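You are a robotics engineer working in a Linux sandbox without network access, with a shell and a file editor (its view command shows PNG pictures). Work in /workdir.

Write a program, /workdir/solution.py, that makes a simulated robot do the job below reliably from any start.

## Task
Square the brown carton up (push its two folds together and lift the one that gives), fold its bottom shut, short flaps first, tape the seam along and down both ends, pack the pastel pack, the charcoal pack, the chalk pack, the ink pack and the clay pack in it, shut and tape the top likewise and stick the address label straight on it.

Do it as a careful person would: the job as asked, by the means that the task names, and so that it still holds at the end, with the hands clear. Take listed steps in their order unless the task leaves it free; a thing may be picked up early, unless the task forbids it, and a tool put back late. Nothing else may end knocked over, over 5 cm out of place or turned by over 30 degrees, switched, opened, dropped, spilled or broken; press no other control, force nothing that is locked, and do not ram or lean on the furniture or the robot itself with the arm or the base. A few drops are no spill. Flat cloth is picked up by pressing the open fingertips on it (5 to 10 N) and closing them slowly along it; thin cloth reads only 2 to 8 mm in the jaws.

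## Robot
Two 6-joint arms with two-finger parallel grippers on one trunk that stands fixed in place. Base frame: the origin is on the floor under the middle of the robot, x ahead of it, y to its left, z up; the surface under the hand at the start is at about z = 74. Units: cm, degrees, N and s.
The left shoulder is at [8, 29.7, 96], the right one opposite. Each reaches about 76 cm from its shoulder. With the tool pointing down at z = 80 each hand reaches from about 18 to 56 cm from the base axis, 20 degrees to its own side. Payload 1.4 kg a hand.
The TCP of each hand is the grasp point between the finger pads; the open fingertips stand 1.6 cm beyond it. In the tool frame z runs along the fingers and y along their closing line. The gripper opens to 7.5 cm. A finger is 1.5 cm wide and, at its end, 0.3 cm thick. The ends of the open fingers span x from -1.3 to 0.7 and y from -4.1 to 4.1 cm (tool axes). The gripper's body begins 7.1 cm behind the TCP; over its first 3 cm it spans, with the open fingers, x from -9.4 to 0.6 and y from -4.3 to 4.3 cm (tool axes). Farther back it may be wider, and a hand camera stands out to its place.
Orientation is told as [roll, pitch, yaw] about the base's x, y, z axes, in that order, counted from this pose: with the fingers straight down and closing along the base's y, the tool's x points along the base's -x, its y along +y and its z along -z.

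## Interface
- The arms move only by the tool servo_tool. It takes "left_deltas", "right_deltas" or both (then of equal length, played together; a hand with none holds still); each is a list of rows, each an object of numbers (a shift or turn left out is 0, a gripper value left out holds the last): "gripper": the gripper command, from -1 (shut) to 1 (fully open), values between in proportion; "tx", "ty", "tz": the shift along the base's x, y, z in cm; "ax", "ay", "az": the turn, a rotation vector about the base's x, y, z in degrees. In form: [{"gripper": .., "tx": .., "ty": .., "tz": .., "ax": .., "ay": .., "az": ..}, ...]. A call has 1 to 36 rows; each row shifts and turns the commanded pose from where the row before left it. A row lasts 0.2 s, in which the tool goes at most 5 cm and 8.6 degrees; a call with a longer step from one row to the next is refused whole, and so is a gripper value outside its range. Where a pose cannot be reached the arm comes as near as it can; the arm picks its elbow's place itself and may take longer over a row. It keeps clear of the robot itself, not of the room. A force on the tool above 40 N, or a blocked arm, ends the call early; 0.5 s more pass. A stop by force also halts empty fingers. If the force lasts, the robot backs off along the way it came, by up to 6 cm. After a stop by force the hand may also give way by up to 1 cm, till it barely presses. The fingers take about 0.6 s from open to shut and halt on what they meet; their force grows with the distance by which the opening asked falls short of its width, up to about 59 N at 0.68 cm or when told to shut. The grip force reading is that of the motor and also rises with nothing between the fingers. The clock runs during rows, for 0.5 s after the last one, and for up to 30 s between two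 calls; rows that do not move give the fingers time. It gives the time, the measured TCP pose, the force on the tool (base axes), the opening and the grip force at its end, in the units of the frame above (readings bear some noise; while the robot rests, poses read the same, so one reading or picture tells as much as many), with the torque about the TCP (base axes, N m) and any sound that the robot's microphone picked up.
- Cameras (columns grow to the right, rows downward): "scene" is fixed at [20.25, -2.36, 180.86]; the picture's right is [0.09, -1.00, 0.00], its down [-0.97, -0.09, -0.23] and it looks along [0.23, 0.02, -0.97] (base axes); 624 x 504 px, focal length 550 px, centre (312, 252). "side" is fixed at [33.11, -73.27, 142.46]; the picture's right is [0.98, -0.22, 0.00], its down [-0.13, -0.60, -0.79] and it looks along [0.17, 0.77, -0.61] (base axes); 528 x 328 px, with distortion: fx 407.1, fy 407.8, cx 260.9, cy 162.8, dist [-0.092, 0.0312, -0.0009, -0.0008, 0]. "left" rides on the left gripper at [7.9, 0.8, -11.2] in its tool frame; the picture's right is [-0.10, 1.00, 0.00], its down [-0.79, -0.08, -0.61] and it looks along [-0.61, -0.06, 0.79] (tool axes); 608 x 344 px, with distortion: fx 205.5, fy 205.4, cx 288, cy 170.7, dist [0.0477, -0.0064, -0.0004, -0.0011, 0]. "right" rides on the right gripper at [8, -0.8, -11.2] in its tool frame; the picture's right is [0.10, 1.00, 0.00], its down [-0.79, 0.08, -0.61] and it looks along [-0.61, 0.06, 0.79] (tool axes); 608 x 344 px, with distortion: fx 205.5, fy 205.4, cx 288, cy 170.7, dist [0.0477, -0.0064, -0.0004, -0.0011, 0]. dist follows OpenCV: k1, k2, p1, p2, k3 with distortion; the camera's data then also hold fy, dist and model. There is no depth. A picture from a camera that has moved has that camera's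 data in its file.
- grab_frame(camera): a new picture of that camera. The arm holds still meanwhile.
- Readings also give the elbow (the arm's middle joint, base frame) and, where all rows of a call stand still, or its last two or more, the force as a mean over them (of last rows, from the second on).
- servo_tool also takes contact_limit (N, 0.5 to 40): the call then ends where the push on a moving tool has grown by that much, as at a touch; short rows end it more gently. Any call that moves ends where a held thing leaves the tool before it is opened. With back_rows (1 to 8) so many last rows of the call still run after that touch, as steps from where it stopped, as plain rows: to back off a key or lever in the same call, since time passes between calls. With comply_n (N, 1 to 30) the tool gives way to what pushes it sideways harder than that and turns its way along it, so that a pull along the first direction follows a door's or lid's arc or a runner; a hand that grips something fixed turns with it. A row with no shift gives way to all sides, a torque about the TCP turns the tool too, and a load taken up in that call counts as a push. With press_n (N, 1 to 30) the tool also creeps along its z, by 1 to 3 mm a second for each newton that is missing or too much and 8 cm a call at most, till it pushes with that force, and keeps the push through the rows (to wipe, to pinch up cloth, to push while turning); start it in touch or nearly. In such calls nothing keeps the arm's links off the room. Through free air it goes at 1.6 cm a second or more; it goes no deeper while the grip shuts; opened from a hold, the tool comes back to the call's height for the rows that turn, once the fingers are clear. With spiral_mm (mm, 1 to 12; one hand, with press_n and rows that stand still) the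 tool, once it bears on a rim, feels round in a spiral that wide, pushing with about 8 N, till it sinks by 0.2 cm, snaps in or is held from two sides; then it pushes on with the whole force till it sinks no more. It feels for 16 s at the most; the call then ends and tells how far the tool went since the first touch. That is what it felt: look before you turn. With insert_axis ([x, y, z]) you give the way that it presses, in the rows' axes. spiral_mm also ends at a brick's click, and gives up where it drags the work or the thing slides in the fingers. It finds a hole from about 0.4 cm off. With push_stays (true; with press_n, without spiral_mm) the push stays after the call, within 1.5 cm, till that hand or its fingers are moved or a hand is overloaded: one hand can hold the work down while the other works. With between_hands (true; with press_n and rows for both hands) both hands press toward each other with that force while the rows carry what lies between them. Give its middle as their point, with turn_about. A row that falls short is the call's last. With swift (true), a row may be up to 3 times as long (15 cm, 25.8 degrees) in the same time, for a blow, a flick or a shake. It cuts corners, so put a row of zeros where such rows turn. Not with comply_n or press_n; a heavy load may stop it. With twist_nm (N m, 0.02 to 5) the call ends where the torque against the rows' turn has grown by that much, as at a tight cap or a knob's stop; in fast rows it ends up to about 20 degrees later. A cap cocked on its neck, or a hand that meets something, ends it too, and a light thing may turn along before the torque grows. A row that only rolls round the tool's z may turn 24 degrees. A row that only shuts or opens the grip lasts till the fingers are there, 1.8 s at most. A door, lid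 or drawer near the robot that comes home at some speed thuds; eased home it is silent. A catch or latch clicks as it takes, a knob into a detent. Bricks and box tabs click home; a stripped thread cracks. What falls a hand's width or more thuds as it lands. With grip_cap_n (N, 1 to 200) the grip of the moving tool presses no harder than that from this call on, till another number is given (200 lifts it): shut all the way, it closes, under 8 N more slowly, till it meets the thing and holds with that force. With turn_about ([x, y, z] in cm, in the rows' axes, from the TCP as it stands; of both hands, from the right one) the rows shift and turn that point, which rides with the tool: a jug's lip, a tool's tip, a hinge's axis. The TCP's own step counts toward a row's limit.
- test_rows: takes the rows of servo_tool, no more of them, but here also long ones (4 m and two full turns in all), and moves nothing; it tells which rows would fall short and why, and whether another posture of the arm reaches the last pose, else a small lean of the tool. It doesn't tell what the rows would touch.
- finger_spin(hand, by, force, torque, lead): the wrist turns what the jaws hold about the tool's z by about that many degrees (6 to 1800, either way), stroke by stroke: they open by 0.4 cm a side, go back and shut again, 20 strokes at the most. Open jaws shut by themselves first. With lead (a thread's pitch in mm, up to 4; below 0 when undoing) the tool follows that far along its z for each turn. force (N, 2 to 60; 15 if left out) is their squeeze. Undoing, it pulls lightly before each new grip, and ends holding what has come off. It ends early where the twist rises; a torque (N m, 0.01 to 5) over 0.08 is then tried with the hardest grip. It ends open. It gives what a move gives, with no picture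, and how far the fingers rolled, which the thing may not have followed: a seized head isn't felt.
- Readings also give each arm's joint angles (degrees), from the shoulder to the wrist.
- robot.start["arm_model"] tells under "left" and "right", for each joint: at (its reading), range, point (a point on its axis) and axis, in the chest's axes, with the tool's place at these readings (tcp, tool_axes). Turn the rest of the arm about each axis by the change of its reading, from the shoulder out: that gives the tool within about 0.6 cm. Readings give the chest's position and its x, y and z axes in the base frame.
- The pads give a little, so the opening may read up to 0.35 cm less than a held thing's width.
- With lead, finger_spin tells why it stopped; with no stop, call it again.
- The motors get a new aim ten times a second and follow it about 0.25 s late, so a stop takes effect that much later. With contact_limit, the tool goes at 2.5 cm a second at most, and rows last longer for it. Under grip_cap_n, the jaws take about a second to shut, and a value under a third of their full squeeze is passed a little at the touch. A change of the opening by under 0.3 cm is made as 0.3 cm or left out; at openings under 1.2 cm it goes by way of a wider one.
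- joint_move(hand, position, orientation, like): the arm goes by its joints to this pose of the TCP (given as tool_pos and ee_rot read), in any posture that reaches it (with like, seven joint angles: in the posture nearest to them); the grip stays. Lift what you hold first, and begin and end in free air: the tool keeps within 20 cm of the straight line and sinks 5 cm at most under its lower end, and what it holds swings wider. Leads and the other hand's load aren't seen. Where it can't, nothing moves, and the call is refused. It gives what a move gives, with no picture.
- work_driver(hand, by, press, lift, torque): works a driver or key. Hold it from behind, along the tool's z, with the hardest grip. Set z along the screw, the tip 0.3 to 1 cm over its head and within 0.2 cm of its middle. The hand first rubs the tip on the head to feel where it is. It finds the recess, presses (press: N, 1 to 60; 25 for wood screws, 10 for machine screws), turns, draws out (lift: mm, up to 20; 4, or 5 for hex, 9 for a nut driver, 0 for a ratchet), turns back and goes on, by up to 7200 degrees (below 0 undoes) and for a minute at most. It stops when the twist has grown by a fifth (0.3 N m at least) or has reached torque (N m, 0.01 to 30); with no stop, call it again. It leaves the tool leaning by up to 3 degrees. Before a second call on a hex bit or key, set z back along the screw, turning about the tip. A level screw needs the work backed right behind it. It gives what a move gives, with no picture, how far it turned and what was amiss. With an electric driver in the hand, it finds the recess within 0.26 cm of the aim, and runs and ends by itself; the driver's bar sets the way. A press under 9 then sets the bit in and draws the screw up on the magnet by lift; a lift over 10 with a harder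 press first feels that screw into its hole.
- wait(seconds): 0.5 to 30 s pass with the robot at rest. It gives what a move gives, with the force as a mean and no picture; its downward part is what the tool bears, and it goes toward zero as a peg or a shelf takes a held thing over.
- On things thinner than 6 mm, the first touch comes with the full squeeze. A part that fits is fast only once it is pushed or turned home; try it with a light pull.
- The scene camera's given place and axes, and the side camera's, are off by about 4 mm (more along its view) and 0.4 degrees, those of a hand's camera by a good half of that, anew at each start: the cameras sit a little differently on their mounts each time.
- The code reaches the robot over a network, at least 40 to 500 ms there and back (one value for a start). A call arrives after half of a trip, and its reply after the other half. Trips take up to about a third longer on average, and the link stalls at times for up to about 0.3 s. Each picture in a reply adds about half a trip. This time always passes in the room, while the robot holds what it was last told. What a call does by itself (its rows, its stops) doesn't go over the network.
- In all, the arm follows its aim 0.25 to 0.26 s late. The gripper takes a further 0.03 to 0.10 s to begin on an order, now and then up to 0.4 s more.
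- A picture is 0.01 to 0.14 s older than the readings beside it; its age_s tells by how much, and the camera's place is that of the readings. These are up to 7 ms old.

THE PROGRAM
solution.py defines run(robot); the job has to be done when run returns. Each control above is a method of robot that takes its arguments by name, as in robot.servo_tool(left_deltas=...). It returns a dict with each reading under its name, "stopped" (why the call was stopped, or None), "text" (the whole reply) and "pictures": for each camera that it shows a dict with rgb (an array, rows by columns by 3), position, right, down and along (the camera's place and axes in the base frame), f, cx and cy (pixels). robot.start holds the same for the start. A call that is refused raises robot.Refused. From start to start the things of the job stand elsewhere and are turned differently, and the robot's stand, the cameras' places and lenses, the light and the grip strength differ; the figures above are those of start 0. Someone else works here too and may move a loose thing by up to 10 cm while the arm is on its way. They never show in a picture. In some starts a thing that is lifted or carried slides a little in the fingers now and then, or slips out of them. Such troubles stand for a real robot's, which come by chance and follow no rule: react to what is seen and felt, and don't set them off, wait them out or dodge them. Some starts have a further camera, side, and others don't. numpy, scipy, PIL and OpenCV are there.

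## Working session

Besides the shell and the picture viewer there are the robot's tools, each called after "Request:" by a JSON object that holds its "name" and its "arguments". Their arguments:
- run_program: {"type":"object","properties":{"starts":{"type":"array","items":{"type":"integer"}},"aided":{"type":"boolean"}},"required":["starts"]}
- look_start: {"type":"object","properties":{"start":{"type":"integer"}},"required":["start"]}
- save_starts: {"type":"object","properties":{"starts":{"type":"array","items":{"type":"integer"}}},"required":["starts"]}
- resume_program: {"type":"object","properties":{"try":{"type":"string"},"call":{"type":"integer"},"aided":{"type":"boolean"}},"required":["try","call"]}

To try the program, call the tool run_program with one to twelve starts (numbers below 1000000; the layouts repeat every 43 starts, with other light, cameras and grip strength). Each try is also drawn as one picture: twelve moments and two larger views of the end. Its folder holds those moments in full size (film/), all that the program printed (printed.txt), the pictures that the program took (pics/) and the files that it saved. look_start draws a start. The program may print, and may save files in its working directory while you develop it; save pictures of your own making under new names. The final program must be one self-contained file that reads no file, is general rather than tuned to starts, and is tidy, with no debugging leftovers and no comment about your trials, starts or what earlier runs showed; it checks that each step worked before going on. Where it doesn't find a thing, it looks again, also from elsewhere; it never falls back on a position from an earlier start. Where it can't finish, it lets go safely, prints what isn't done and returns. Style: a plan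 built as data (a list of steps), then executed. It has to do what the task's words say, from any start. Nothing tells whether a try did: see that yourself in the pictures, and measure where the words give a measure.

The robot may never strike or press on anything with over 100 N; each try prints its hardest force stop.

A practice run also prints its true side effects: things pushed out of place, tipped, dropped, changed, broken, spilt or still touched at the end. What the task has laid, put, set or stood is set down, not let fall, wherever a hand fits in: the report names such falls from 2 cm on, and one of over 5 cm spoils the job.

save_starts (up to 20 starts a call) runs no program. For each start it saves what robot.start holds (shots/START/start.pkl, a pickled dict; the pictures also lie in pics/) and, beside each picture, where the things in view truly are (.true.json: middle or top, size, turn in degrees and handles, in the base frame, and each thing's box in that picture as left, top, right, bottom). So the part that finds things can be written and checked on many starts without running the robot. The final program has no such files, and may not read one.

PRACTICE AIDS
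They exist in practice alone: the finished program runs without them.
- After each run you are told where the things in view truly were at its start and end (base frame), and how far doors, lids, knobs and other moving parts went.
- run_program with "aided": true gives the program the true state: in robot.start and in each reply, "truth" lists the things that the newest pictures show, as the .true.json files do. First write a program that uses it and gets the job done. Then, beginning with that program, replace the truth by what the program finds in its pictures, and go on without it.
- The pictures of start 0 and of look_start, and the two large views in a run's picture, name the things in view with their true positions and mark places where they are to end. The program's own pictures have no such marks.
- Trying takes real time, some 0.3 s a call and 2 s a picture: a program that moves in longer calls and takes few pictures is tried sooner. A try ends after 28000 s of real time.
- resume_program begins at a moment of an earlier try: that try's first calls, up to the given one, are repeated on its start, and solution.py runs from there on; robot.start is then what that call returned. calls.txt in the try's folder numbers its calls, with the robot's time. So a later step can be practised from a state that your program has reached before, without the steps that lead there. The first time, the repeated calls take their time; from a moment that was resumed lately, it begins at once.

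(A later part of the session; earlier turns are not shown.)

```bash
cd /workdir; grep -v '^\s*$' runs/125_start8/log.txt | cut -c1-200 | grep -E "tip moved|after open|fail" ; cat parts/p7_tape.py
```

```text
268 62 -60 0 18 -3 F [-0.3  1.2 19. ] z -0.1 tip moved 0.5 box moved -0.0 box z after 86.6
268 62 0 3 18 -3 F [-1.1  0.2 18.6] z 0.1 tip moved 2.2 box moved 0.0 box z after 86.6
268 72 -90 0 18 -3 F [-0.1  0.1 18.2] z -0.4 tip moved 0.4 box moved 0.0 box z after 86.6
268 62 -60 0 12 -3 F [ 0.6 -0.4 11.6] z 0.1 tip moved 2.6 box moved 0.9 box z after 86.6
268 50 -15 3 18 -3 F [-1.2  0.1 17.8] z 0.3 tip moved 2.7 box moved 0.0 box z after 86.6
268 62 0 0 18 -3 F [-1.3 -0.5 18.3] z 0.1 tip moved 3.8 box moved 0.0 box z after 86.6
268 62 -60 0 18 -3 F [ 0.3 -1.1 17.9] z -0.1 tip moved 0.5 box moved 0.0 box z after 86.6
268 62 0 3 18 -3 F [-0.3 -0.3 18.2] z 0.1 tip moved 1.9 box moved -0.0 box z after 86.6
268 72 -90 0 18 -3 F [-0.6  0.3 16.8] z -0.3 tip moved 0.9 box moved 0.7 box z after 86.6
268 62 -60 0 12 -3 F [ 0.6 -0.3 11.2] z 0.1 tip moved 2.4 box moved 2.1 box z after 86.6
268 50 -15 3 18 -3 F [ 0.6  0.4 18.3] z 0.3 tip moved 2.9 box moved 0.0 box z after 86.6
268 62 0 0 18 -3 F [-0.4 -1.2 18.2] z 0.1 tip moved 4.0 box moved 0.0 box z after 86.6


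# ---------------------------------------------------------------- the tape gun; a grasp is the hand's pose in the gun's axes

PLAIN = (vec(1.5, 0, -0.8), DOWN)
REVERSED = (vec(5, 0, -0.8), turn(Y, -25) @ np.diag([1.0, -1.0, -1.0]))
LEG_CONTRAST, SEAM_CONTRAST = 0.17, 0.07
GUN_BALLS = np.array([(*ROLL, 5.5), (23.3, -3, 1.3, 1.8), (23.3, -3, -1.3, 1.8), (19.5, 0, 0, 2.7)] + [(x, 0, 0, 1.5) for x in (-5, -2, 1, 4)])


def gun_grip(place, grasp, up=0):
    return compose((at_height(place, GUN_Z + up), turn(Z, place[2])), grasp)


def in_hand(grasp, points):
    return (points - grasp[0]) @ grasp[1]


def carrying(pose, grasp, weight=4.5, force=0 * Z):
    """The aim that makes up for the gun's weight and pushes its roller with a force."""
    loads = ((GUN_WEIGHT_AT, weight * Z), (ROLLER, force))
    q = sum(inverse("right", *pushing("right", pose, in_hand(grasp, spot), load))[0] for spot, load in loads) - inverse("right", *pose)[0]
    return forward("right", np.clip(q, JOINT_LOW + 1, JOINT_HIGH - 1))[:2]


def gun_room(job, place, grasp):
    return job.room("right", [gun_grip(place, grasp, up) for up in (0, 8)], 6, ("table", "gun"))


def take_gun(job, grasp):
    for _ in range(3):
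        known = job.places["gun"]
        job.travel("right", gun_grip(known, grasp, 6), width=6, hold=2)
        if not job.seek(job.view("right"), "gun"):
            job.seek(job.view(), "gun")
        if norm((job.places["gun"] - known)[:2]) < 2.5:
            break
    over, pose = (gun_grip(job.places["gun"], grasp, up) for up in (4, 0))
    if margin("right", over, pose) < 0:
        over, pose = (gun_grip((*job.places["gun"][:2], known[2]), grasp, up) for up in (4, 0))
    job.line("right", over, hold=1)
    job.settle("right", over[0], 0.3, 1)
    job.shift("right", -4 * Z, speed=1.5, hold=1)
    job.settle("right", pose[0], 0.25)
    job.grip("right", 0, grip_cap_n=200)
    dbg(job, "gun taken", job.width("right"), "truth")
    if not 1.7 < job.width("right") < 2.7:
        raise Failed("the fingers missed the gun's handle")
    job.forget("gun")
    job.places.setdefault("gun home", job.places["gun"])
    job.grasp = grasp
    job.hold("right", "gun", np.c_[in_hand(grasp, GUN_BALLS[:, :3]), GUN_BALLS[:, 3]])
    job.line("right", *[carrying(shifted(pose, up * Z), grasp) for up in (2.5, 7)], speed=1.5)
    dbg(job, "lifted", "gun")


def put_gun(job, place):
    job.travel("right", carrying(gun_grip(place, job.grasp, 7), job.grasp))
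    job.line("right", carrying(gun_grip(place, job.grasp, 2.5), job.grasp), speed=1.5)
    job.line("right", gun_grip(place, job.grasp, 0.2), speed=0.6, hold=1)
    job.grip("right", 6)
    job.hold("right", None)
    job.note("gun", place)
    job.line("right", gun_grip(place, job.grasp, 7))


def choose_gun_place(job):
    """A place beside the work where the gun lies turned so far that the hand can take it either way round."""
    def cost(place):
        centres = on(place, GUN_BALLS[:, :3], GUN_Z)
        gap = min((block_distance(job.solids[name], centres) - GUN_BALLS[:, 3]).min() for name in ("cloth", "feeder"))
        gap = min(gap, (norm(centres[:, :2] - job.work) - GUN_BALLS[:, 3]).min() - 16, centres[0, 0] - job.front - 4, place[0] - job.front,
                  *[(block_distance(solid, centres) - GUN_BALLS[:, 3]).min() - 2.5 for solid in in_the_way])
        return 0.1 * norm((place - job.places["gun"]) * (1, 1, 0.3)) + 3 * max(0, 3 - gap)

    def strain(place):
        rooms = [gun_room(job, place, grasp) for grasp in (PLAIN, REVERSED)]
        return sum(0.5 * max(0, 14 - joints) + 3 * max(0, 1.5 - gap) for joints, gap in rooms)

    flat = choose_flat_place(job, "gun")
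    in_the_way = (job.solids["carton"], standing(flat, (37.5, 25, 1.2)), standing(flat, (41, 14, 6)), block(lying_spot(job) - 6 * Y, (12.5, 12, 16)))
    return cheapest([vec(x, y, yaw) for x in range(20, 54, 2) for y in range(-52, -24, 2) for yaw in range(25, 95, 7)], cost, strain)


def fetch_gun(job, grasp):
    """Takes the gun. Where it lies wrongly for this grasp, it is first laid at its rest with the other one."""
    place, spare = job.find("gun"), PLAIN if grasp is REVERSED else REVERSED
    if gun_room(job, place, grasp)[0] < 0 < gun_room(job, place, spare)[0]:
        take_gun(job, spare)
        put_gun(job, job.places["gun rest"])
    take_gun(job, grasp)


def turn_gun(job):
    """Lays the gun so that the hand can take it the way that taping needs."""
    job.places["gun rest"] = choose_gun_place(job)
    fetch_gun(job, PLAIN)
    put_gun(job, job.places["gun rest"])


def return_gun(job):
    home = job.places["gun home"]
    fetch_gun(job, PLAIN)
    put_gun(job, home)
    job.park("right")
    error = job.find("gun") - home
    if norm(error[:2]) > 3 or abs(wrap(error[2])) > 15:
        raise Failed("the gun is not back at its place")


def seam_pose(job, up, s=7.8):
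    along = axes(job.places["carton"])[0]
    return placing(FACE, at_height(job.places["carton"], job.crease + LID + up) + s * along, frame(-sin(40) * along - cos(40) * Z, along))


def hold_seam(job):
    """Presses both long flaps flat with the open fingers of the left hand."""
    for _ in range(3):
        job.travel("left", seam_pose(job, 8), width=OPEN, hold=1)
        if not job.moved("carton"):
            break
    if astray(job.places["carton"][:3], vec(*job.work, TAPING_YAW)) > 2.2:
        raise Failed("the carton has been moved")
    job.line("left", seam_pose(job, 4.5), hold=1)
    job.settle("left", seam_pose(job, 4.5)[0])
    correction = 0 * Z
    for up, force, width in ((3, 5, OPEN), (2, 9, OPEN), (1, 13, OPEN), (0.3, 17, OPEN), (0, 17, 6.2), (0, 17, 5)):
        job.line("left", pushing("left", shifted(seam_pose(job, up), correction), FACE, -force * Z), width=width, speed=1)
        error = job.pose("left")[0] - seam_pose(job, up)[0]
        correction -= 0.6 * error * (1, 1, 0)
        dbg(job, "seam", error @ np.array([*axes(job.places["carton"]), Z]).T, "truth")
        if norm(error[:2]) > 2.5 or error[2] < -2:
            raise Failed("the fingers slid off the long flaps")
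    gap = on(job.places["carton"], [(s, b, LID) for s in (-3.4, 0) for b in (-4.5, 4.5)], job.crease)
    inside, count = job.view().share([gap], "mat", "green", "blue", "red")
    dbg(job, "lid", 100 * inside, count)
    if error[2] > 1.5 or count > 200 and inside > 0.15:
        raise Failed("a long flap stayed open", back=2)


class Roller:
    """Guides the gun's roller in the plane of the seam: s along it from the carton's middle, up from the lid.

    The gun's weight makes it sway towards the robot, the more the steeper it stands.
    """

    def __init__(self, job):
        self.job, self.lag, self.aside = job, 0, 0
        self.origin = at_height(job.places["carton"], job.crease + LID)
        self.along, self.across = axes(job.places["carton"])

    def sway(self, tilt):
        return self.aside + np.interp(tilt, (38, 70), (1, 1.7))

    def aim(self, s, up, tilt, ahead=0, lift=0):
        point = self.origin + s * self.along + up * Z + (self.sway(tilt) + 0.6 * self.lag) * self.across
        gun = placing(ROLLER, point, frame(-self.across, -cos(tilt) * self.along - sin(tilt) * Z))
        return carrying(compose(gun, REVERSED), REVERSED, 2.5, ahead * self.along + lift * Z)

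    def go(self, *steps, speed=0.8):
        """Goes through steps of (s, up, the gun's tilt, force ahead, force up), and tells where the roller is."""
        self.job.line("right", *[self.aim(*step) for step in steps], speed=speed, spin=4)
        at = self.job.spot("right", in_hand(REVERSED, ROLLER)) - self.origin
        dbg(self.job, "roller", vec(*steps[-1]), vec(at @ self.along, at[2], at @ self.across), self.lag, None, "roller")
        self.lag = np.clip(self.sway(steps[-1][2]) + 0.6 * self.lag - at @ self.across, -4, 4)
        return at @ self.along, at[2]


def tape_up_first_end(job, roller):
    """Rolls up the far end wall and over its edge. Where no tape is heard to run, it starts again a little to one side."""
    job.travel("right", roller.aim(-17.5, -2.5, 76), hold=2)
    low = -8.7 - roller.go((-17, -2.5, 76))[1]
    job.sounds = ""
    for roller.aside, last in ((0, False), (1.3, False), (-1.3, False), (0, True)):
        roller.go((-16.5, -2.5, 76), (-16, low, 76))
        wall, up = roller.go((-12.6, low, 76, 3), (-12.6, low, 76, 7))
        for height in np.arange(up + 2, 5, 1.2):
            s, up = roller.go((wall, height, np.interp(up, (-4, 0), (76, 71)), 6 if up < -1.5 else 4.5, 3))
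            if s > wall + 1 or not last and up > -1.8 and "rip" not in job.sounds:
                break
        if s > wall + 1:
            break
    roller.go((wall + 2, 1.7, 69), (wall + 2, 1.2, 69, 0, -5))
    for s in np.linspace(wall + 2, -4.6, 4)[1:]:
        if roller.go((s, 1.2, 69, 0.5, -5))[0] < s - 3:
            raise Failed("the roller did not get over the first edge")


def anchor_pose(job, up, aside=4.2):
    return placing(TIP, on(job.places["carton"], (-3, -aside, 0.4 + up), job.crease + LID), leaning(268, 62, -60))


def tape_down_second_end(job, roller):
    job.line("left", seam_pose(job, 0.5, 9.3), seam_pose(job, 3, 11), seam_pose(job, 4, 15), speed=1.5)
    job.shift("left", vec(3, 14, 0))
    for s in (-1, 2.5, 6):
        roller.go((s, 1.2, 60 - 2 * s, 0.5, -5))
    job.travel("left", anchor_pose(job, 3), width=0, hold=1)
    job.settle("left", anchor_pose(job, 3)[0], 0.3, 1)
    job.line("left", anchor_pose(job, 0), pushing("left", anchor_pose(job, 0), TIP, -18 * Z), speed=0.9)
    edge, level = roller.go((7, 1.2, 38, 0, -5))
    for goal in np.arange(7.8, 17, 0.8):
        s, up = roller.go((goal, 1.2, 38, 0, -5))
        if up < level - 1:
            break
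        edge = s
    for up in (-0.7, 0, 0.7):
        if roller.go((edge + 1.6, level + up, 38))[1] > level - 2.8:
            break
    for up, force in ((-2.1, 4), (-2.1, 9), (-3.5, 10), (-5.2, 10), (-6.8, 10)):
        if roller.go((edge + 0.9, level + up, 38, -force))[1] > level - 0.8:
            raise Failed("the roller slipped back over the edge")
    roller.go((edge + 0.9, -5.5, 55, -7))
    roller.go((edge + 2.5, -5, 57))
    dbg(job, "cut", "truth")
    job.line("left", anchor_pose(job, 0), anchor_pose(job, 3, 7.5), speed=2)
    dbg(job, "anchor off", "truth")
    job.travel("left", ASIDE)
    dbg(job, "aside", "truth")
    roller.go((edge + 3, 4, 50), (edge - 3, 8, 45), speed=2)
    dbg(job, "gun off", "truth")


def tape(job):
    steer(job, TAPING_YAW + 2)
    fetch_gun(job, REVERSED)
    job.find("carton")
    hold_seam(job)
    flaps, job.flaps = job.flaps, dict.fromkeys(FLAPS, 90)
    job.note("carton", job.places["carton"])
    job.moved("carton")
    roller = Roller(job)
    try:
        tape_up_first_end(job, roller)
    except Failed:
        job.flaps = flaps
        raise
    tape_down_second_end(job, roller)
    put_gun(job, job.places["gun rest"])
    job.find("carton")


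def contrast(view, centre, along, across):
    """How much more orange, and how much glossier, a spot is than the card on both sides of it; nothing is known of a hidden spot."""
    tones = []
    for aside in (0, -5, 5):
        seen = view.outline([centre + aside * across + np.array([(0.6 * a * along + b * across) for a in (-1, 1) for b in (-1, 1)])]) > 0
        seen &= view.colours != HIDDEN
        tones.append(np.log(np.median(view.rgb[seen], 0) + 4) if seen.sum() > 5 else np.full(3, np.nan))
    red, _, blue = tones[0] - (tones[1] + tones[2]) / 2
    return red - blue, red


def tape_leg(job, hand):
    """The contrasts down a hand's end of the carton, seen with that hand's camera."""
    place = job.places["carton"]
    along, across = axes(place)
    job.travel(hand, Clamp(job, job.crease + 2, 56, 0, 0).pose(hand, place, 4), width=0, hold=1)
    view, edge = job.view(hand), at_height(place, job.crease + LID) + SIDE[hand] * HALF_LONG * along
    dbg(job, hand, vec(*[100 * max(contrast(view, edge - down * Z, Z, across)) for down in range(1, 10)]).round())
    return vec(*[contrast(view, edge - down * Z, Z, across) for down in (1.5, 2.6, 3.7)])


def check_tape(job, yaw):
    """Turns the carton to the hands, and looks down both its ends and along the seam."""
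    steer(job, yaw)
    bare = {f"{hand} end": tape_leg(job, hand).max(1) < LEG_CONTRAST for hand in SIDE}
    view, (along, across), top = job.view(), axes(job.places["carton"]), at_height(job.places["carton"], job.crease + LID)
    bare["seam"] = np.max([contrast(view, top + s * along, along, across) for s in range(-9, 10, 2)], 1) < SEAM_CONTRAST
    dbg(job, "tape", 100 * np.max([contrast(view, top + s * along, along, across) for s in range(-9, 10, 2)], 1))
    for name, spots in bare.items():
        if spots.any():
            raise Failed(f"the tape does not cover the {name}", back=1)
```

```bash
cd /workdir; for s in 8 2 3; do echo == $s; grep -n -E "CHECK|cut|anchor off|aside|gun off" runs/124_start$s/log.txt | cut -c1-260 | sed -n '/CHECK 11/,/CHECK 13/p' | head -12; done; cat dev/lg.sh; cat dev/dv.py
```

```text
== 8
== 2
== 3
#!/bin/bash
# lg.sh run [from-step] [to-step]
for d in $(ls -d /workdir/runs/$1 /workdir/runs/$1_* 2>/dev/null); do echo "--- $(basename $d)"; sed -n "/===== ${2:-[0-9]*} /,/===== ${3:-99} /p" $d/log.txt | grep -v -E "^ +(File|\^|~|try|g=|raise|g\.tag|route|return|job\.|self\.)|CHECK|Traceback" | sed -E 's/ (bb|fb|lb|rb)90//g; s/ shear (8[6-9]|9[0-4])//; s/ +/ /g; s/\[ /[/g' | cut -c1-${W:-150}; done
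"""dev layer: loads the parts into one namespace, adds logging, truth and checkpoints"""
import glob, pickle, os, sys, time
for _f in sorted(glob.glob('/workdir/parts/p*.py')): exec(compile(open(_f).read(),_f,'exec'),globals())
np.set_printoptions(precision=2,suppress=True,linewidth=220)
V=vec
class DRig(Job):
    def __init__(s,robot,n=0):
        Job.__init__(s,robot); s.n=n; s.truth={}; s.k=0; s.heed(robot.start); s.log=[]; s.tag=''
    def __getstate__(s): return {k:v for k,v in s.__dict__.items() if k!='robot'}
    def heed(s,r):
        for t in r.get('truth') or []: s.truth[t['name']]=t
        if r.get('pictures'):
            s.last={t['name']:t for t in r.get('truth') or []}; s.aided=bool(s.truth)
            if 'scene' in r['pictures'] and s.last:
                c,yaw,_,_=true_carton(s,s.last)
                if c is not None and yaw==yaw: s.true_box=V(*c[:2],yaw)
    def call(s,control,**kw):
        s.n+=1; r=Rig.call(s,control,**kw); s.heed(r)
        for l in r.get('text','').split('\n'):
            if any(w in l.lower() for w in ('sound','heard','micro')): print('   SOUND [%d]'%s.n,l[:200])
        if control=='servo_tool' and 'out of reach' in r['text']: print('   !! [%d]'%s.n,[l[:200] for l in r['text'].split('\n') if 'out of reach' in l])
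        elif r.get('stopped') and 'contact_limit' not in kw:
            print('   !! [%d]'%s.n,r['stopped'][:110])
            for h in SIDE: s.show(h)
        return r
    def route(s,h,goal,width):
        w=Rig.route(s,h,goal,width); q=np.array([np.interp(np.linspace(0,3,31),range(4),j) for j in w.T]).T; c=s.clearance(h,q,width)
        if c[3:-3].min()<2: print('   route',h,'[%d] clearance'%s.n,c[::3].round(1))
        return w
    def show(s,h,tag=''):
        p,R=s.pose(h); q,m=inverse(h,*s.aim[h])
        print(f"[{s.n}] {tag} {h[0]} t{s.reading['clock']} p{p.round(1)} e{(p-s.aim[h][0]).round(1)} r{turn_between(s.aim[h][1],R).round(0)} m{m:.0f} F{s.force(h)} w{s.width(h)}")
    def pic(s,cam,name=''):
        r=s.call('grab_frame',camera=cam); P=r['pictures'][cam]; s.k+=1; name=f'p{s.k:03d}_{name}_{cam}'
        cv2.imwrite(name+'.png',P['rgb'][:,:,::-1])
        pickle.dump(dict(P=P,r={k:v for k,v in s.reading.items() if k not in('pictures','arm_model')},truth=r.get('truth'),aim=dict(s.aim),errors=s.errors,places=dict(s.places),n=s.n),open(name+'.pkl','wb'))
        return P
    def picture(s,camera): return s.pic(camera,s.tag)
    def save(s,name,extra=None):
        pickle.dump((s,extra),open(f'ck_{name}.pkl','wb')); print('CHECKPOINT',name,'call',s.n,'t',s.reading['clock'])
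    def box(s,tag='',cam='scene'):
        r=s.call('grab_frame',camera=cam); T={t['name']:t for t in r['truth']}
        W={k:V(*T[n]['centre']) for k,n in (('f','brown carton'),('b','brown carton back wall'),('l','brown carton left wall'),('r','brown carton right wall')) if n in T}
        ax=[T[n]['axis'] for n in T if n.endswith('wall')]
        fl=' '.join('%s%s%d'%(k[13],k.split()[3][0],round(t['now'])) for k,t in sorted(T.items()) if k.endswith('flap') and abs(t['now'])>1.5)
        c=(W['f']+W['b'])/2 if 'f' in W and 'b' in W else (W['l']+W['r'])/2 if 'l' in W and 'r' in W else None
        yaw=T['brown carton']['yaw']%180 if 'brown carton' in T else None
        if tag is not None: print(tag,'c',None if c is None else c.round(1),'yaw',yaw,'axis',ax[:1],'shear',s.truth['brown carton left wall']['now'],fl,'F',s.force('left').round(),s.force('right').round())
        return c,yaw
    def world(s):
        for k,t in s.truth.items():
            if k.endswith('pack') or k in('red tape gun','label feeder'):
                s.solids[k.split()[-2] if 'gun' not in k else 'gun']=block(t['centre'],V(*t['size'])/2,turn(Z,t['yaw']))
def old(robot,path):
    sys.path.insert(0,'/workdir/dev'); o=pickle.load(open('/workdir/runs/'+path,'rb'))
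    s=DRig.__new__(DRig); s.robot=type('R',(),{'start':o.r}); Rig.__init__(s,s.robot); s.robot=robot; s.aim=dict(o.cmd); s.n=o.n; s.truth=o.truth; s.k=0; return s
def resume(robot,path):
    s,extra=pickle.load(open('/workdir/runs/'+path,'rb')); s.robot=robot; s.k=0; s.__dict__.setdefault('sounds',''); s.__dict__.setdefault('adrift',set()); s.__dict__.setdefault('loosened',False); s.solids.pop('mount',0); s.solids.pop('mast',0); s.solids.update(BODY); return s,extra
import contextlib, traceback
@contextlib.contextmanager
def logged():
    with open('log.txt','w',buffering=1) as f, contextlib.redirect_stdout(f):
        try: yield
        except Exception: traceback.print_exc(file=f)
def true_place(g,k):
    t=g.truth.get({'label':'address label','gun':'red tape gun','flat':'brown carton'}.get(k,k+' pack'))
    if t is None: return None
    if k=='gun': return V(*t['handles'][0][:2],t['yaw'])
    if k=='flat': return V(*(V(*t['centre'])+7.5*V(cos(t['yaw']),sin(t['yaw']),0))[:2],t['yaw']+180)
    return V(*t['centre'][:2],t['yaw']+90)
def err(g,k,p=None):
    t=true_place(g,k); p=g.places.get(k) if p is None else p
    return None if t is None or p is None else V(*(p-t)[:2],wrap(p[2]-t[2],180)).round(1)
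def true_carton(g,T):
    W={k:V(*T[n]['centre']) for k,n in (('f','brown carton'),('b','brown carton back wall'),('l','brown carton left wall'),('r','brown carton right wall')) if n in T}
    c=(W['f']+W['b'])/2 if 'f' in W and 'b' in W else (W['l']+W['r'])/2 if 'l' in W and 'r' in W else None
    sh=g.truth.get('brown carton left wall',{}).get('now',90); yaw=T['brown carton']['yaw']%180 if 'brown carton' in T else np.nan
    fl=' '.join('%s%s%d'%(k[13],k.split()[3][0],round(t['now'])) for k,t in sorted(T.items()) if k.endswith('flap') and abs(t['now'])>2.5)
    return c,yaw,sh,fl
class Stop(BaseException): pass
def go(g,first=0,until=99,patience=99):
    g.until,g.patience,g.troubles=until,patience,0
    try: print("UNDONE",execute(g,first))
    except Stop: pass
def fmt(a): return '%.1f'%a if isinstance(a,(float,np.floating)) else str(a.round(1)) if isinstance(a,np.ndarray) else str([fmt(x) for x in a]).replace("'",'') if isinstance(a,(list,tuple)) else str(a)
def dbg(g,*a):
    if not isinstance(g,DRig): return
    if a[0]=='step': g.tag='s%02d'%a[1]; print('=====',a[1],PLAN[a[1]][0]); return
    if a[0]=='done':
        g.save('%02d'%a[1])
        if a[1]>=getattr(g,'until',99): raise Stop()
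        return
    if a[0]=='trouble':
        t=traceback.extract_tb(sys.exc_info()[2]); print('TROUBLE [%d]'%g.n,type(sys.exc_info()[1]).__name__,' > '.join('%s:%d'%(f.name,f.lineno) for f in t[1:])); g.troubles=getattr(g,'troubles',0)+1
        if g.troubles>getattr(g,'patience',99): print(sys.exc_info()[1]); raise Stop()
        return
    key=a[-1] if isinstance(a[-1],str) and a[-1] in('truth','roller','pack','label','gun','slide') and len(a)>1 else None; s=' '.join(fmt(x) for x in (a[:-1] if key else a)); x=''
    try:
        if a[0] in('seek','seek near') and a[2] is not None:
            if a[1] in('carton','tube'):
                c,yaw,sh,fl=true_carton(g,g.last)
                if c is not None: x='err %s shear %d %s'%(fmt(V(*(a[2][:2]-c[:2]),wrap(a[2][2]-yaw,180))),sh,fl)
            elif a[1] in('label','gun','flat',*PACKS): x='err %s'%err(g,a[1],a[2])
        if key and g.aided:
            g.call('grab_frame',camera='right' if key in('roller','gun') else 'scene'); T=g.last
            if key=='truth': c,yaw,sh,fl=true_carton(g,T); x='| c %s yaw %.0f shear %.0f %s'%(fmt(c),yaw,sh,fl)
            if key=='roller' and 'red tape gun' in T:
                p=g.true_box; t,B=axes(p); G=T['red tape gun']; H=V(*G['handles'][0])-V(*p[:2],g.crease+LID); d=V(*G['centre'])-V(*G['handles'][0])
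                z=complex(d@t,d[2]); z=z/abs(z)*np.sqrt(max(9.51**2-(d@B)**2,1))*np.exp(1j*np.radians(18.9))*23.76/9.51
                x='| true '+fmt(V(H@t+z.real,H[2]+z.imag,H@B+2.5*d@B,np.degrees(np.angle(-z))-8.47))
            if key=='gun':
                G=T['red tape gun']; P=compose(g.pose('right'),undo(g.grasp)); H=(V(*G['handles'][0])-P[0])@P[1]; C=(V(*G['centre'])-P[0])@P[1]; x='| handle %s centre-handle %s'%(fmt(H),fmt(C-H))
            if key=='slide':
                g.call('grab_frame',camera='left'); t=g.truth[a[1]+' pack']; x='| %s yaw %d tilt %d'%(fmt(V(*t['centre'])),t['yaw']+90,t['tilt'])
            if key in('pack','label'):
                if key=='pack': g.call('grab_frame',camera='left')
                t=g.truth[a[1]+' pack' if key=='pack' else 'address label']; p=g.true_box; A,B=axes(p); d=V(*t['centre'])-V(*p[:2],0)
                x='| s %.1f b %.1f z %s yaw %d tilt %d'%(d@A,d@B,t['foot_top_z'],wrap(t['yaw']+90-p[2],180),t['tilt'])
        if key=='roller': x+=' F '+fmt(g.force('right'))
    except Exception as e: x='?'+repr(e)
    print('[%d t%d]'%(g.n,g.reading['clock']),s,x)
del run
def run_plan(g,first=0,last=99):
    """dev executor: no retries, a checkpoint after each step"""
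    for i,(words,step,*args) in list(enumerate(PLAN))[first:last+1]:
        g.tag='s%02d'%i; print('=====',i,words); step(g,*args); g.save('%02d'%i)
def auto(robot,run,ck):
    return resume(robot,'%s_%s/ck_%02d.pkl'%(run,os.path.basename(os.getcwd()).split('_')[1],ck))[0]
```

```bash
cd /workdir; cat parts/p0_head.py parts/p1_motion.py
```

```text
"""Squares up, tapes, packs, shuts and labels the brown carton.

Lengths are in cm, angles in degrees and forces in N, in the robot's base frame.
A pose is a pair (point, rotation matrix).
"""
import re
from contextlib import suppress

import cv2
import numpy as np
from scipy.ndimage import distance_transform_edt, map_coordinates
from scipy.optimize import minimize
from scipy.spatial.transform import Rotation

X, Y, Z = np.eye(3)
DOWN = np.diag([-1.0, 1.0, -1.0])
SIDE = {"left": 1, "right": -1}
UNMOVED = (np.zeros(3), np.eye(3))
TABLE = 74.0


class Failed(Exception):
    """A step did not work. It tells how many steps back the work has to be taken up again."""

    def __init__(self, words, back=0):
        super().__init__(words)
        self.back = back


def vec(*values):
    return np.array(values, float)


def norm(v):
    return np.linalg.norm(v, axis=-1)


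def unit(v):
    return v / norm(v)[..., None]


def sin(degrees):
    return np.sin(np.radians(degrees))


def cos(degrees):
    return np.cos(np.radians(degrees))


def heading(v):
    return np.degrees(np.arctan2(v[..., 1], v[..., 0]))


def wrap(degrees, period=360):
    return (degrees + period / 2) % period - period / 2


def turn(axis, degrees):
    return Rotation.from_rotvec(np.multiply.outer(np.radians(degrees), unit(axis))).as_matrix()


def turn_between(a, b):
    return Rotation.from_matrix(b @ a.T).as_rotvec(degrees=True)


def frame(z, x):
    """The rotation whose z axis is z and whose x axis is nearest to x."""
    z = unit(z)
    y = unit(np.cross(z, x))
    return np.stack([np.cross(y, z), y, z], -1)


def at_height(point, z):
    return vec(point[0], point[1], z)


def shifted(pose, by):
    return pose[0] + by, pose[1]


def backed(pose, by):
    """The pose drawn back along its fingers."""
    return pose[0] - by * pose[1][:, 2], pose[1]


def compose(outer, inner):
    return outer[0] + outer[1] @ inner[0], outer[1] @ inner[1]


def undo(pose):
    return -pose[0] @ pose[1], pose[1].T


def placing(spot, point, rotation):
    """The pose that puts a spot given in tool axes on a point."""
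    return point - rotation @ spot, rotation


# ---------------------------------------------------------------- the arms

UPPER_ARM, FOREARM, WRIST, HAND, HAND_OFFSET, ELBOW_KINK = 26.4, 25.22, 7.4, 16.63, 4.4, 13.76
JOINT_LOW, JOINT_HIGH = vec(-148, -88, 27, -88, 2, -118), vec(173, 118, 175, 88, 178, 118)
JOINT_STIFFNESS = vec(80, 80, 80, 10, 10, 10) * 100
OPEN, NO_LOAD, OUT_OF_REACH = 7.5, np.zeros((0, 4)), "out of reach"


def arm_base(hand):
    return vec(6, 30 * SIDE[hand], 96)


def forward(hand, q):
    """Tool point, tool axes and the chain shoulder, elbow, wrist, hand for joint angles (..., 6)."""
    s = SIDE[hand]
    q1, q2, q3, q4, q5, q6 = (q[..., i, None] for i in range(6))
    out = cos(q1) * X - s * sin(q1) * Y
    side = np.cross(Z, out)
    shoulder = arm_base(hand) + 2 * out
    elbow = shoulder + UPPER_ARM * (sin(q2) * out + cos(q2) * Z)
    wrist = elbow + FOREARM * (sin(q2 + q3 - ELBOW_KINK) * out + cos(q2 + q3 - ELBOW_KINK) * Z)
    link = sin(q2 + q3 + q4) * out + cos(q2 + q3 + q4) * Z
    root = wrist + WRIST * link
    z = sin(q5) * link - s * cos(q5) * side
    across = sin(q5) * side + s * cos(q5) * link
    y = cos(q6) * across - s * sin(q6) * np.cross(z, across)
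    x = np.cross(y, z)
    return root + HAND * z + HAND_OFFSET * x, np.stack([x, y, z], -1), (shoulder, elbow, wrist, root)


def inverse(hand, point, rotation):
    """Joint angles for poses, and their margin in degrees; an arm near full stretch has little margin, too."""
    s = SIDE[hand]
    x, y, z = (rotation[..., i] for i in range(3))
    d = point - HAND * z - HAND_OFFSET * x - arm_base(hand)
    out = unit(d * (1, 1, 0))
    side = np.cross(Z, out)
    swing = np.degrees(np.arcsin(np.clip((z * side).sum(-1), -1, 1)))
    pitch = np.degrees(np.arctan2(-z[..., 2], (z * out).sum(-1)))
    link = cos(pitch)[..., None] * out - sin(pitch)[..., None] * Z
    u, v = (d * out).sum(-1) - 2 - WRIST * cos(pitch), d[..., 2] + WRIST * sin(pitch)
    span = np.hypot(u, v)
    bend = np.degrees(np.arccos(np.clip((span ** 2 - UPPER_ARM ** 2 - FOREARM ** 2) / (2 * UPPER_ARM * FOREARM), -1, cos(14.5))))
    q2 = np.degrees(np.arctan2(u, v) - np.arctan2(FOREARM * sin(bend), UPPER_ARM + FOREARM * cos(bend)))
    q3 = bend + ELBOW_KINK
    across = cos(swing)[..., None] * side - sin(swing)[..., None] * link
    roll = np.degrees(np.arctan2((np.cross(across, y) * z).sum(-1), (across * y).sum(-1)))
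    q = np.stack([-s * heading(d), q2, q3, pitch - q2 - q3 + 90, 90 + s * swing, -s * roll], -1)
    slack = UPPER_ARM + FOREARM - span
    return q, np.minimum(np.minimum(q - JOINT_LOW, JOINT_HIGH - q).min(-1), 2.5 * (slack - 0.4))


def stacked(poses):
    return np.array([pose[0] for pose in poses]), np.array([pose[1] for pose in poses])


def truly(hand, q, errors):
    """The pose of an arm that reads these joint angles, given the errors of its six joints and of its place."""
    return shifted(forward(hand, q + errors[:6]), errors[6:])


def told(hand, points, rotations, errors):
    """The joint angles that an arm with these errors reads at true poses."""
    return inverse(hand, points - errors[6:], rotations)[0] - errors[:6]


def commands(hand, poses, errors):
    """What to ask of an arm with these errors; at a joint's limit, the tool's turn gives way."""
    points, rotations = stacked(poses)
    for _ in range(3):
        q = np.clip(told(hand, points, rotations, errors), JOINT_LOW + 1, JOINT_HIGH - 1)
        rotations = truly(hand, q, errors)[1]
    return list(zip(*forward(hand, q)[:2]))


def pushing(hand, pose, spot, force):
    """The aim with which the soft joints bring a spot of the tool to bear with this force at this pose."""
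    q = inverse(hand, *pose)[0]
    point, rotation, _ = forward(hand, q + np.vstack([np.zeros(6), 0.01 * np.eye(6)]))
    spots = point + rotation @ spot
    torque = (spots[1:] - spots[0]) @ force / np.radians(0.01)
    return forward(hand, np.clip(q + np.degrees(torque / JOINT_STIFFNESS), JOINT_LOW + 1, JOINT_HIGH - 1))[:2]


def bearing(hand, spot, point, rotation, force):
    """The aim with which a spot of the tool bears on a point with this force."""
    return pushing(hand, placing(spot, point, rotation), spot, force)


def hand_balls(width):
    """Balls (x, y, z, radius) in tool axes that fill the gripper and its camera."""
    finger = [(-0.3, 0.2, 1.0, 0.6), (-0.6, 0.3, -0.8, 1.0), (-2.2, 0.3, -1.0, 0.7), (-0.8, 0.7, -3.2, 1.3),
              (-3.8, 0.5, -3.4, 1.2), (-1.0, 0.9, -5.8, 1.5), (-4.0, 0.8, -5.8, 1.5), (-6.6, 0.6, -6.0, 1.3)]
    balls = [(x, s * (y + width / 2), z, r) for x, y, z, r in finger for s in (-1, 1)]
    balls += [(x, y, -8.8, 1.8) for x in (-1.2, -4.4, -7.6) for y in (-3, 0, 3)]
    balls += [(-4.4, 0, -12.5, 3.3), (1.5, 0, -12, 1.0), (4.5, 0, -12, 1.0), (8.5, 0, -12.2, 2.0)]
    return np.array(balls)


def arm_balls(hand, q, balls):
    """Centres (..., n, 3) and radii (n) of the balls of a whole arm."""
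    point, rotation, (shoulder, elbow, wrist, root) = forward(hand, q)
    motor = root + 5.2 * np.cross(unit(root - wrist), unit(np.cross(Z, wrist - arm_base(hand))))
    links = [elbow + f * (wrist - elbow) for f in (0, 0.25, 0.5, 0.75, 1)] + [root, motor, (shoulder + elbow) / 2]
    tool = point[..., None, :] + balls[:, :3] @ np.swapaxes(rotation, -1, -2)
    return np.concatenate([np.stack(links, -2), tool], -2), np.r_[5, 4, 3.6, 3.6, 4, 4, 3.4, 4.5, balls[:, 3]]


def block(centre, half, rotation=np.eye(3)):
    return vec(*centre), rotation, vec(*half)


def block_distance(solid, points):
    centre, rotation, half = solid
    d = np.abs((points - centre) @ rotation) - half
    return norm(np.maximum(d, 0)) + np.minimum(d.max(-1), 0)


BODY = {"body plate": block((-4, 0, 82.5), (20.5, 45, 3.7)), "body mast": block((-4.4, 0, 130), (2.5, 2.5, 45)),
        **{f"body {hand}": block(arm_base(hand) - 4 * Z, (5, 4.5, 7.2)) for hand in SIDE}}


def body_gap(hand, q, balls):
    """The least gap between an arm and the robot's body, or between its hand and its own upper arm."""
    centres, radii = arm_balls(hand, q, balls)
    shoulder, elbow = (point[..., None, :] for point in forward(hand, q)[2][:2])
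    tool = centres[..., -len(balls):, :] - shoulder
    share = np.clip((tool * (elbow - shoulder)).sum(-1, keepdims=True) / UPPER_ARM ** 2, 0, 1)
    gaps = [block_distance(solid, centres) - radii for solid in BODY.values()]
    return np.concatenate(gaps + [norm(tool - share * (elbow - shoulder)) - balls[:, 3] - 3.3], -1).min(-1)


def part_way(a, b, share):
    return a[0] + share * (b[0] - a[0]), Rotation.from_rotvec(share * turn_between(a[1], b[1]), degrees=True).as_matrix() @ a[1]


def paced(hand, way):
    """A pose for each row of a way through four sets of joint angles, slower at its ends."""
    f = np.linspace(0, 3, 241)
    q = np.array([np.interp(f, range(4), joint) for joint in way.T]).T
    points, rotations, _ = forward(hand, q)
    spins = Rotation.from_matrix(rotations[1:] @ np.swapaxes(rotations[:-1], 1, 2)).magnitude()
    rows = np.max([norm(np.diff(points, axis=0)) / 4.6, np.degrees(spins) / 8, np.abs(np.diff(q, axis=0)).max(1) / 10], 0)
    rows = np.r_[0, np.cumsum(rows * np.interp(f[1:], (0, 0.3, 2.6, 3), (1.6, 1, 1, 1.8)) + 1e-6)]
    marks = np.interp(np.linspace(0, rows[-1], int(rows[-1]) + 2)[1:], rows, f)
    return list(zip(*forward(hand, np.array([np.interp(marks, range(4), joint) for joint in way.T]).T)[:2]))


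class Rig:
    """Moves the arms, and knows what they must keep clear of."""

    def __init__(self, robot):
        self.robot, self.reading, self.sounds = robot, robot.start, ""
        self.adrift = set()
        self.errors = dict.fromkeys(SIDE, np.zeros(9))
        self.aim, self.asked = ({hand: self.read_pose(hand) for hand in SIDE} for _ in range(2))
        self.held, self.load = dict.fromkeys(SIDE), dict.fromkeys(SIDE, NO_LOAD)
        self.solids = {"table": block((80, 0, TABLE - 5), (70, 120, 5)), **BODY}
        self.random = np.random.default_rng(0)

    def read_pose(self, hand):
        rotation = Rotation.from_euler("xyz", self.reading[hand + "_ee_rot"], degrees=True).as_matrix()
        return vec(*self.reading[hand + "_tool_pos"]), rotation @ DOWN

    def corrected(self, hand, pose):
        return truly(hand, inverse(hand, *pose)[0], self.errors[hand])

    def pose(self, hand):
        return self.corrected(hand, self.read_pose(hand))

    def spot(self, hand, spot):
        point, rotation = self.pose(hand)
        return point + rotation @ spot

    def width(self, hand):
        return self.reading[hand + "_width"]

    def force(self, hand):
        return vec(*self.reading[hand + "_force"])

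    def hold(self, hand, name, balls=NO_LOAD):
        """Keeps what a hand carries, and its bulk as balls in tool axes."""
        self.held[hand], self.load[hand] = name, balls

    def call(self, control, **arguments):
        reply = getattr(self.robot, control)(**arguments)
        self.sounds += "".join(line for line in reply["text"].splitlines() if "heard" in line)
        if "left_tool_pos" in reply:
            self.reading = reply
        return reply

    def wait(self, seconds):
        self.call("wait", seconds=seconds)

    def rows(self, hand, path):
        """The rows that lead a hand through poses, and what it has been asked after each."""
        rows, asked = [], [self.asked[hand]]
        for pose in commands(hand, path, self.errors[hand]):
            shift, spin = pose[0] - asked[-1][0], turn_between(asked[-1][1], pose[1])
            share = 1 / max(1, norm(shift) / 4.95, norm(spin) / 8.5)
            rows.append(dict(zip(("tx", "ty", "tz", "ax", "ay", "az"), (share * np.r_[shift, spin]).round(4).tolist())))
            asked.append(part_way(asked[-1], pose, share))
        return rows, asked[1:]

    def play(self, paths, widths=None, hold=0, may_stop=False, **options):
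        """Runs the hands through lists of poses, a row each. Where they may stop, it tells why they did.

        A hand goes on where it grazes the edge of its reach, and where a thing that it only pushed leaves its open fingers.
        """
        count, done, lost = max(len(path) for path in paths.values()) + hold, 0, 0
        paths = {hand: path + path[-1:] * (count - len(path)) for hand, path in paths.items()}
        while done < count:
            parts = {hand: self.rows(hand, path[done:done + 36]) for hand, path in paths.items()}
            for hand, width in (widths or {}).items():
                parts[hand][0][0]["gripper"] = float(np.clip(2 * width / OPEN - 1, -1, 1))
            reply = self.call("servo_tool", **{hand + "_deltas": rows for hand, (rows, _) in parts.items()}, **options)
            short = re.search(r"(left|right) hand out of reach.*?row (\d+):.*?short by ([\d.]+) cm and ([\d.]+)", reply["text"])
            played, stop = int(short[2]) if short else min(36, count - done), reply["stopped"]
            done += played
            for hand, (_, asked) in parts.items():
                self.aim[hand], self.asked[hand] = paths[hand][done - 1], asked[played - 1]
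            if short and not stop:
                self.adrift.add(short[1])
                lost += float(short[3]) + float(short[4]) / 5 + 0.2
                stop = OUT_OF_REACH if lost > 3 or "other arm" in short[0] else None
            if stop:
                self.adrift.update(paths)
                for hand in paths:
                    self.aim[hand], self.asked[hand] = self.pose(hand), self.read_pose(hand)
                gone = re.search(r"row (\d+) \((left|right) hand\): the held thing left", stop)
                if gone and not self.held[gone[2]] and self.width(gone[2]) > 1:
                    done -= max(played - int(gone[1]), 1)
                elif may_stop:
                    return stop
                else:
                    raise Failed(f"the move was stopped: {stop}")
        return None

    def rejoin(self, hand):
        """Brings a hand that was stopped or has fallen short back to where it was asked to be, if it is in free air."""
        if hand in self.adrift and self.clearance(hand, inverse(hand, *self.aim[hand])[0]) > 2:
            point, rotation = self.asked[hand]
            with suppress(self.robot.Refused):
                self.call("joint_move", hand=hand, position=point.tolist(), like=self.reading[hand + "_joint angles"],
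                          orientation=Rotation.from_matrix(rotation @ DOWN).as_euler("xyz", degrees=True).tolist())
                self.adrift.remove(hand)

    def follow(self, ways, speed=3.0, spin=7.0, **options):
        """Moves the hands together on straight lines through lists of poses."""
        paths = {hand: [self.aim[hand]] for hand in ways}
        for goals in zip(*ways.values()):
            count = 1
            for hand, goal in zip(ways, goals):
                last = paths[hand][-1]
                joints = np.abs(inverse(hand, *goal)[0] - inverse(hand, *last)[0]).max()
                count = max(count, norm(goal[0] - last[0]) / speed, norm(turn_between(last[1], goal[1])) / spin, joints / 9)
            for hand, goal in zip(ways, goals):
                last = paths[hand][-1]
                paths[hand] += [part_way(last, goal, share) for share in np.linspace(0, 1, int(count + 1.9999))[1:]]
        return self.play({hand: path[1:] for hand, path in paths.items()}, **options)

    def line(self, hand, *poses, width=None, **options):
        return self.follow({hand: poses}, widths=None if width is None else {hand: width}, **options)

    def shift(self, hand, by, **options):
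        return self.line(hand, shifted(self.aim[hand], by), **options)

    def grip(self, hand, width, **options):
        if self.line(hand, self.aim[hand], width=width, hold=3, may_stop=True, **options):
            self.wait(0.5)

    def settle(self, hand, point, within=0.2, tries=2):
        """Takes out what friction and load leave between the tool and a point."""
        for _ in range(tries):
            error = point - self.pose(hand)[0]
            if norm(error) > within:
                self.shift(hand, error, hold=1)

    def clearance(self, hand, q, width=None, ignore=(), other=True):
        """The least gap between an arm, with its load, and the solids and the other arm."""
        balls = np.vstack([hand_balls(self.width(hand) if width is None else width), self.load[hand]])
        centres, radii = arm_balls(hand, q, balls)
        gaps = [(block_distance(solid, centres) - radii).min(-1) for name, solid in self.solids.items()
                if not name.startswith(ignore)]
        gaps.append(body_gap(hand, told(hand, *forward(hand, q)[:2], self.errors[hand]), balls[:len(hand_balls(0))]) - 0.7)
        if other:
            far = "right" if hand == "left" else "left"
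            balls = np.vstack([hand_balls(self.width(far)), self.load[far]])
            others, sizes = arm_balls(far, inverse(far, *self.pose(far))[0], balls)
            squares = (centres ** 2).sum(-1)[..., None] + (others ** 2).sum(-1) - 2 * centres @ others.T
            gaps.append((np.sqrt(np.maximum(squares, 0)) - radii[:, None] - sizes).min((-1, -2)) - 3.5)
        return np.min(gaps, 0)

    def route(self, hand, goal, width):
        """Joint angles through which an arm gets to a pose with room to spare."""
        (start, _), (end, margin) = inverse(hand, *self.aim[hand]), inverse(hand, *goal)
        if margin < 0:
            raise Failed(f"the {hand} arm cannot reach {goal[0].round()}")
        ends = self.clearance(hand, np.array([start, end]), width)
        f = np.linspace(0, 1, 25)
        wanted = np.minimum(3, np.minimum(ends[0] - 0.3 + 8 * f, ends[1] - 0.3 + 8 * (1 - f)))
        mix = np.array([np.interp(f, (0, 1 / 3, 2 / 3, 1), row) for row in np.eye(4)]).T
        best, cost, spread = start + np.linspace(0, 1, 4)[:, None] * (end - start), np.inf, 0
        for spread in (0, 15, 25, 25, 15, 30, 10, 20, 10, 30, 10, 5):
            ways = best + np.zeros((60 if spread else 1, 1, 1))
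            ways[:, 1:3] += spread * self.random.normal(size=(len(ways), 1, 6)) * (0.7, 1, 1, 1, 1, 0.5)
            ways[:, 1:3] += spread * self.random.normal(size=(len(ways), 2, 6)) * 0.4
            ways[:, 1:3] = np.clip(ways[:, 1:3], JOINT_LOW + (5, 60, 32, 2, 8, 0), JOINT_HIGH - (5, 5, 4, 2, 8, 0))
            lack = np.maximum(wanted - self.clearance(hand, mix @ ways, width), 0).max(-1)
            costs = 400 * lack + np.abs(np.diff(ways, axis=1)).max(-1).sum(-1)
            if costs.min() < cost:
                best, cost, short = ways[costs.argmin()], costs.min(), lack[costs.argmin()]
            if short < 0.2:
                break
        if short > 2:
            raise Failed(f"the {hand} arm finds no free way to {goal[0].round()}")
        return best

    def travel(self, hand, goal, width=None, hold=0):
        """Moves a hand through free air, round what is in the way."""
        for _ in range(3):
            self.rejoin(hand)
            way = self.route(hand, goal, None if width is None else max(width, self.width(hand)))
            stop = self.play({hand: paced(hand, way)}, None if width is None else {hand: width}, hold, may_stop=True)
            if stop != OUT_OF_REACH:
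                break
        if stop:
            raise Failed(f"the move was stopped: {stop}")
        self.rejoin(hand)
```

```bash
cd /workdir; for s in 8 2 3; do echo == $s; W=170 dev/lg.sh 124_start$s 12 13 | grep -E "roller|cut|anchor off|aside|gun off" | tail -14; done; grep -n CHECK runs/124_start8/log.txt | sed -n 11,14p
```

```text
== 8
[349 t501] roller [13.4 1.2 38. 0. -5. ] [14.9 -2.6 -0.6] 1.0 0.6 | true [14.7 -3.1 -0.1 40.6] F [-0.3 -2.7 -5.1]
[352 t503] roller [14.2 0.6 38. ] [14.6 -1.2 -0.1] 1.2 0.5 | true [14.5 -1.4 0. 38.4] F [-0.4 -3.9 -5.4]
[355 t505] roller [13.5 -0.8 38. -4. ] [12.6 -0.5 -0.5] 1.0 0.4 | true [12.6 -0.9 -0.7 35.3] F [-2.5 1.4 -2.4]
[358 t507] roller [13.5 -0.8 38. -9. ] [12.2 -0.4 -0.5] 1.2 0.4 | true [12.6 -0.9 -0.5 35.5] F [-6.4 2.7 -3.2]
[361 t508] roller [13.5 -2.2 38. -10. ] [12.2 -1.3 -0.4] 1.2 0.4 | true [12.8 -2. -0.5 36. ] F [-6.6 3.6 -1.8]
[364 t510] roller [13.5 -3.9 38. -10. ] [11.6 -2.9 -0.8] 1.1 0.4 | true [12.8 -3.5 -0.4 34.6] F [-7.1 2.8 -2.4]
[367 t512] roller [13.5 -5.5 38. -10. ] [11.6 -4.5 -0.7] 1.3 0.5 | true [12.7 -5.1 -0.3 34.6] F [-6.8 2.6 -1.7]
[370 t515] roller [13.5 -5.5 55. -7. ] [11.7 -5.8 -0.6] 1.3 1.0 | true [12.9 -6.3 -0. 50.2] F [-6.9 2.7 -3.5]
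[373 t518] roller [15.1 -5. 57. ] [14.6 -7.4 -2. ] 1.1 1.5 | true [15.2 -7.9 -0.8 55.6] F [0.1 -1.2 -6.3]
[374 t518] cut | c [41.2 0.9 86.6] yaw 153 bb91 fb91 lb99 rb96
[376 t521] anchor off | c [43. 3.2 89.1] yaw 153 bb91 fb91 lb99 rb96
[378 t523] aside | c [42. 5.6 86.6] yaw 156 bb91 fb91 rb96
[381 t526] roller [9.6 8. 45. ] [10.4 5.1 0.7] 1.9 0.7 | true [9.9 4.7 -2.9 45.3] F [-0.7 -1.2 -6. ]
[382 t526] gun off | c None yaw 156 bb91 fb91 lb98 rb96
== 2
[598 t821] roller [12.7 1. 38. ] [13.5 -1.3 -0.7] 2.1 1.8 | true [13.4 -2.2 -0.4 37.3] F [-0.6 -0.1 -5.7]
[601 t822] roller [12.7 1.7 38. ] [13.2 -0.9 -0.7] 2.3 2.1 | true [13.4 -2. -0.2 37.8] F [-1.6 -1.3 -5.9]
[604 t825] roller [12. -0.4 38. -4. ] [12.4 -1. 0.4] 2.4 1.4 | true [12.7 -2.1 0.3 38.5] F [-4.4 1.8 -2.8]
[607 t827] roller [12. -0.4 38. -9. ] [12. -1.1 0. ] 2.1 1.4 | true [12.7 -2. 0.3 37.4] F [-6. 4.3 -3.1]
[610 t829] roller [12. -1.8 38. -10. ] [11.4 -2. -0.2] 1.9 1.2 | true [12.8 -2.9 0.3 38. ] F [-7.5 5.1 -2.1]
[613 t831] roller [12. -3.5 38. -10. ] [11.4 -3.2 -0.5] 1.9 1.5 | true [12.6 -4.1 0.2 37.5] F [-6.7 3.5 -1.5]
[616 t833] roller [12. -5.1 38. -10. ] [11.5 -5. -0.6] 1.9 1.5 | true [12.6 -5.9 0.2 37.5] F [-7.7 3.9 -1.8]
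[619 t836] roller [12. -5.5 55. -7. ] [10.5 -5.2 0.2] 2.1 1.2 | true [12.9 -6.2 0.3 50.9] F [-8.5 2.2 -2.1]
[622 t839] roller [13.6 -5. 57. ] [13.1 -6.9 -1. ] 1.9 1.5 | true [15.5 -8.2 -0.9 57. ] F [0.4 -1.9 -5.8]
[623 t839] cut | c [43.9 -1.5 86.6] yaw 160 fb91 lb98 rb98
[625 t843] anchor off | c [44.8 1.7 88.7] yaw 159 fb91 lb98 rb98
[627 t845] aside | c None yaw 19 fb91 lb99 rb98
[630 t848] roller [8.1 8. 45. ] [8.8 5. 0.7] 2.3 0.9 | true [10.7 4. -3.1 46.3] F [-0.2 -0.5 -7. ]
[631 t848] gun off | c None yaw 19 fb91 lb99 rb98
== 3
[783 t1321] roller [12.6 1.2 38. 0. -5. ] [12.9 -1.3 -0.2] 0.5 -0.2 | true [13.5 -1.9 0.1 38.6] F [0.1 -0.5 -3.9]
[786 t1324] roller [12.3 -0.1 38. ] [13. -1.3 0.8] 0.3 -0.5 | true [13.2 -1.1 1.1 37.3] F [-0.3 1. -3.1]
[789 t1328] roller [11.6 -1.5 38. -4. ] [12.1 -2.7 0.1] -0.4 -0.5 | true [12.5 -2.5 0.5 36.7] F [-4.1 5.5 -2.9]
[792 t1331] roller [11.6 -1.5 38. -9. ] [11. -2.7 -0.2] -0.5 -0.8 | true [12.5 -2.4 0.4 35.4] F [-5.3 6.4 -4. ]
[795 t1334] roller [11.6 -2.9 38. -10. ] [10.8 -3. -0.3] -0.2 -0.7 | true [12.6 -2.9 0.5 36. ] F [-8.6 4.8 -2.4]
[798 t1337] roller [11.6 -4.6 38. -10. ] [10.8 -4.3 -0.1] -0.3 -0.8 | true [12.6 -4.1 0.4 36. ] F [-7.7 1.9 -2.2]
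[801 t1340] roller [11.6 -6.2 38. -10. ] [10.8 -5.8 -0.3] -0.4 -0.7 | true [12.7 -5.6 0.3 36.5] F [-8.3 2.4 -1.6]
[804 t1344] roller [11.6 -5.5 55. -7. ] [10.2 -6.3 -0.4] -0.4 -0.6 | true [12.9 -6.3 -0.1 51.6] F [-8. 2.6 -5.5]
[807 t1348] roller [13.2 -5. 57. ] [12.2 -6.9 -1.3] -0.3 -0.2 | true [14.3 -6.9 -1. 55.5] F [-0.2 -1.4 -6.2]
[808 t1348] cut | c [42.9 -0.5 86.6] yaw 159 lb96 rb99
[810 t1353] anchor off | c [43.7 2. 89. ] yaw 159 lb96 rb99
[812 t1356] aside | c [44. 5.4 86.6] yaw 171 rb99
[815 t1360] roller [7.7 8. 45. ] [7.9 5.4 0.8] 0.1 -1.2 | true [10.1 5.7 -4.7 45.8] F [-0.6 -0.9 -6.6]
[816 t1360] gun off | c None yaw 171 lb96 rb99
109:CHECKPOINT 10 call 205 t 356.8
123:CHECKPOINT 11 call 233 t 389.4
194:CHECKPOINT 12 call 388 t 541.1
209:CHECKPOINT 13 call 416 t 589.1
```

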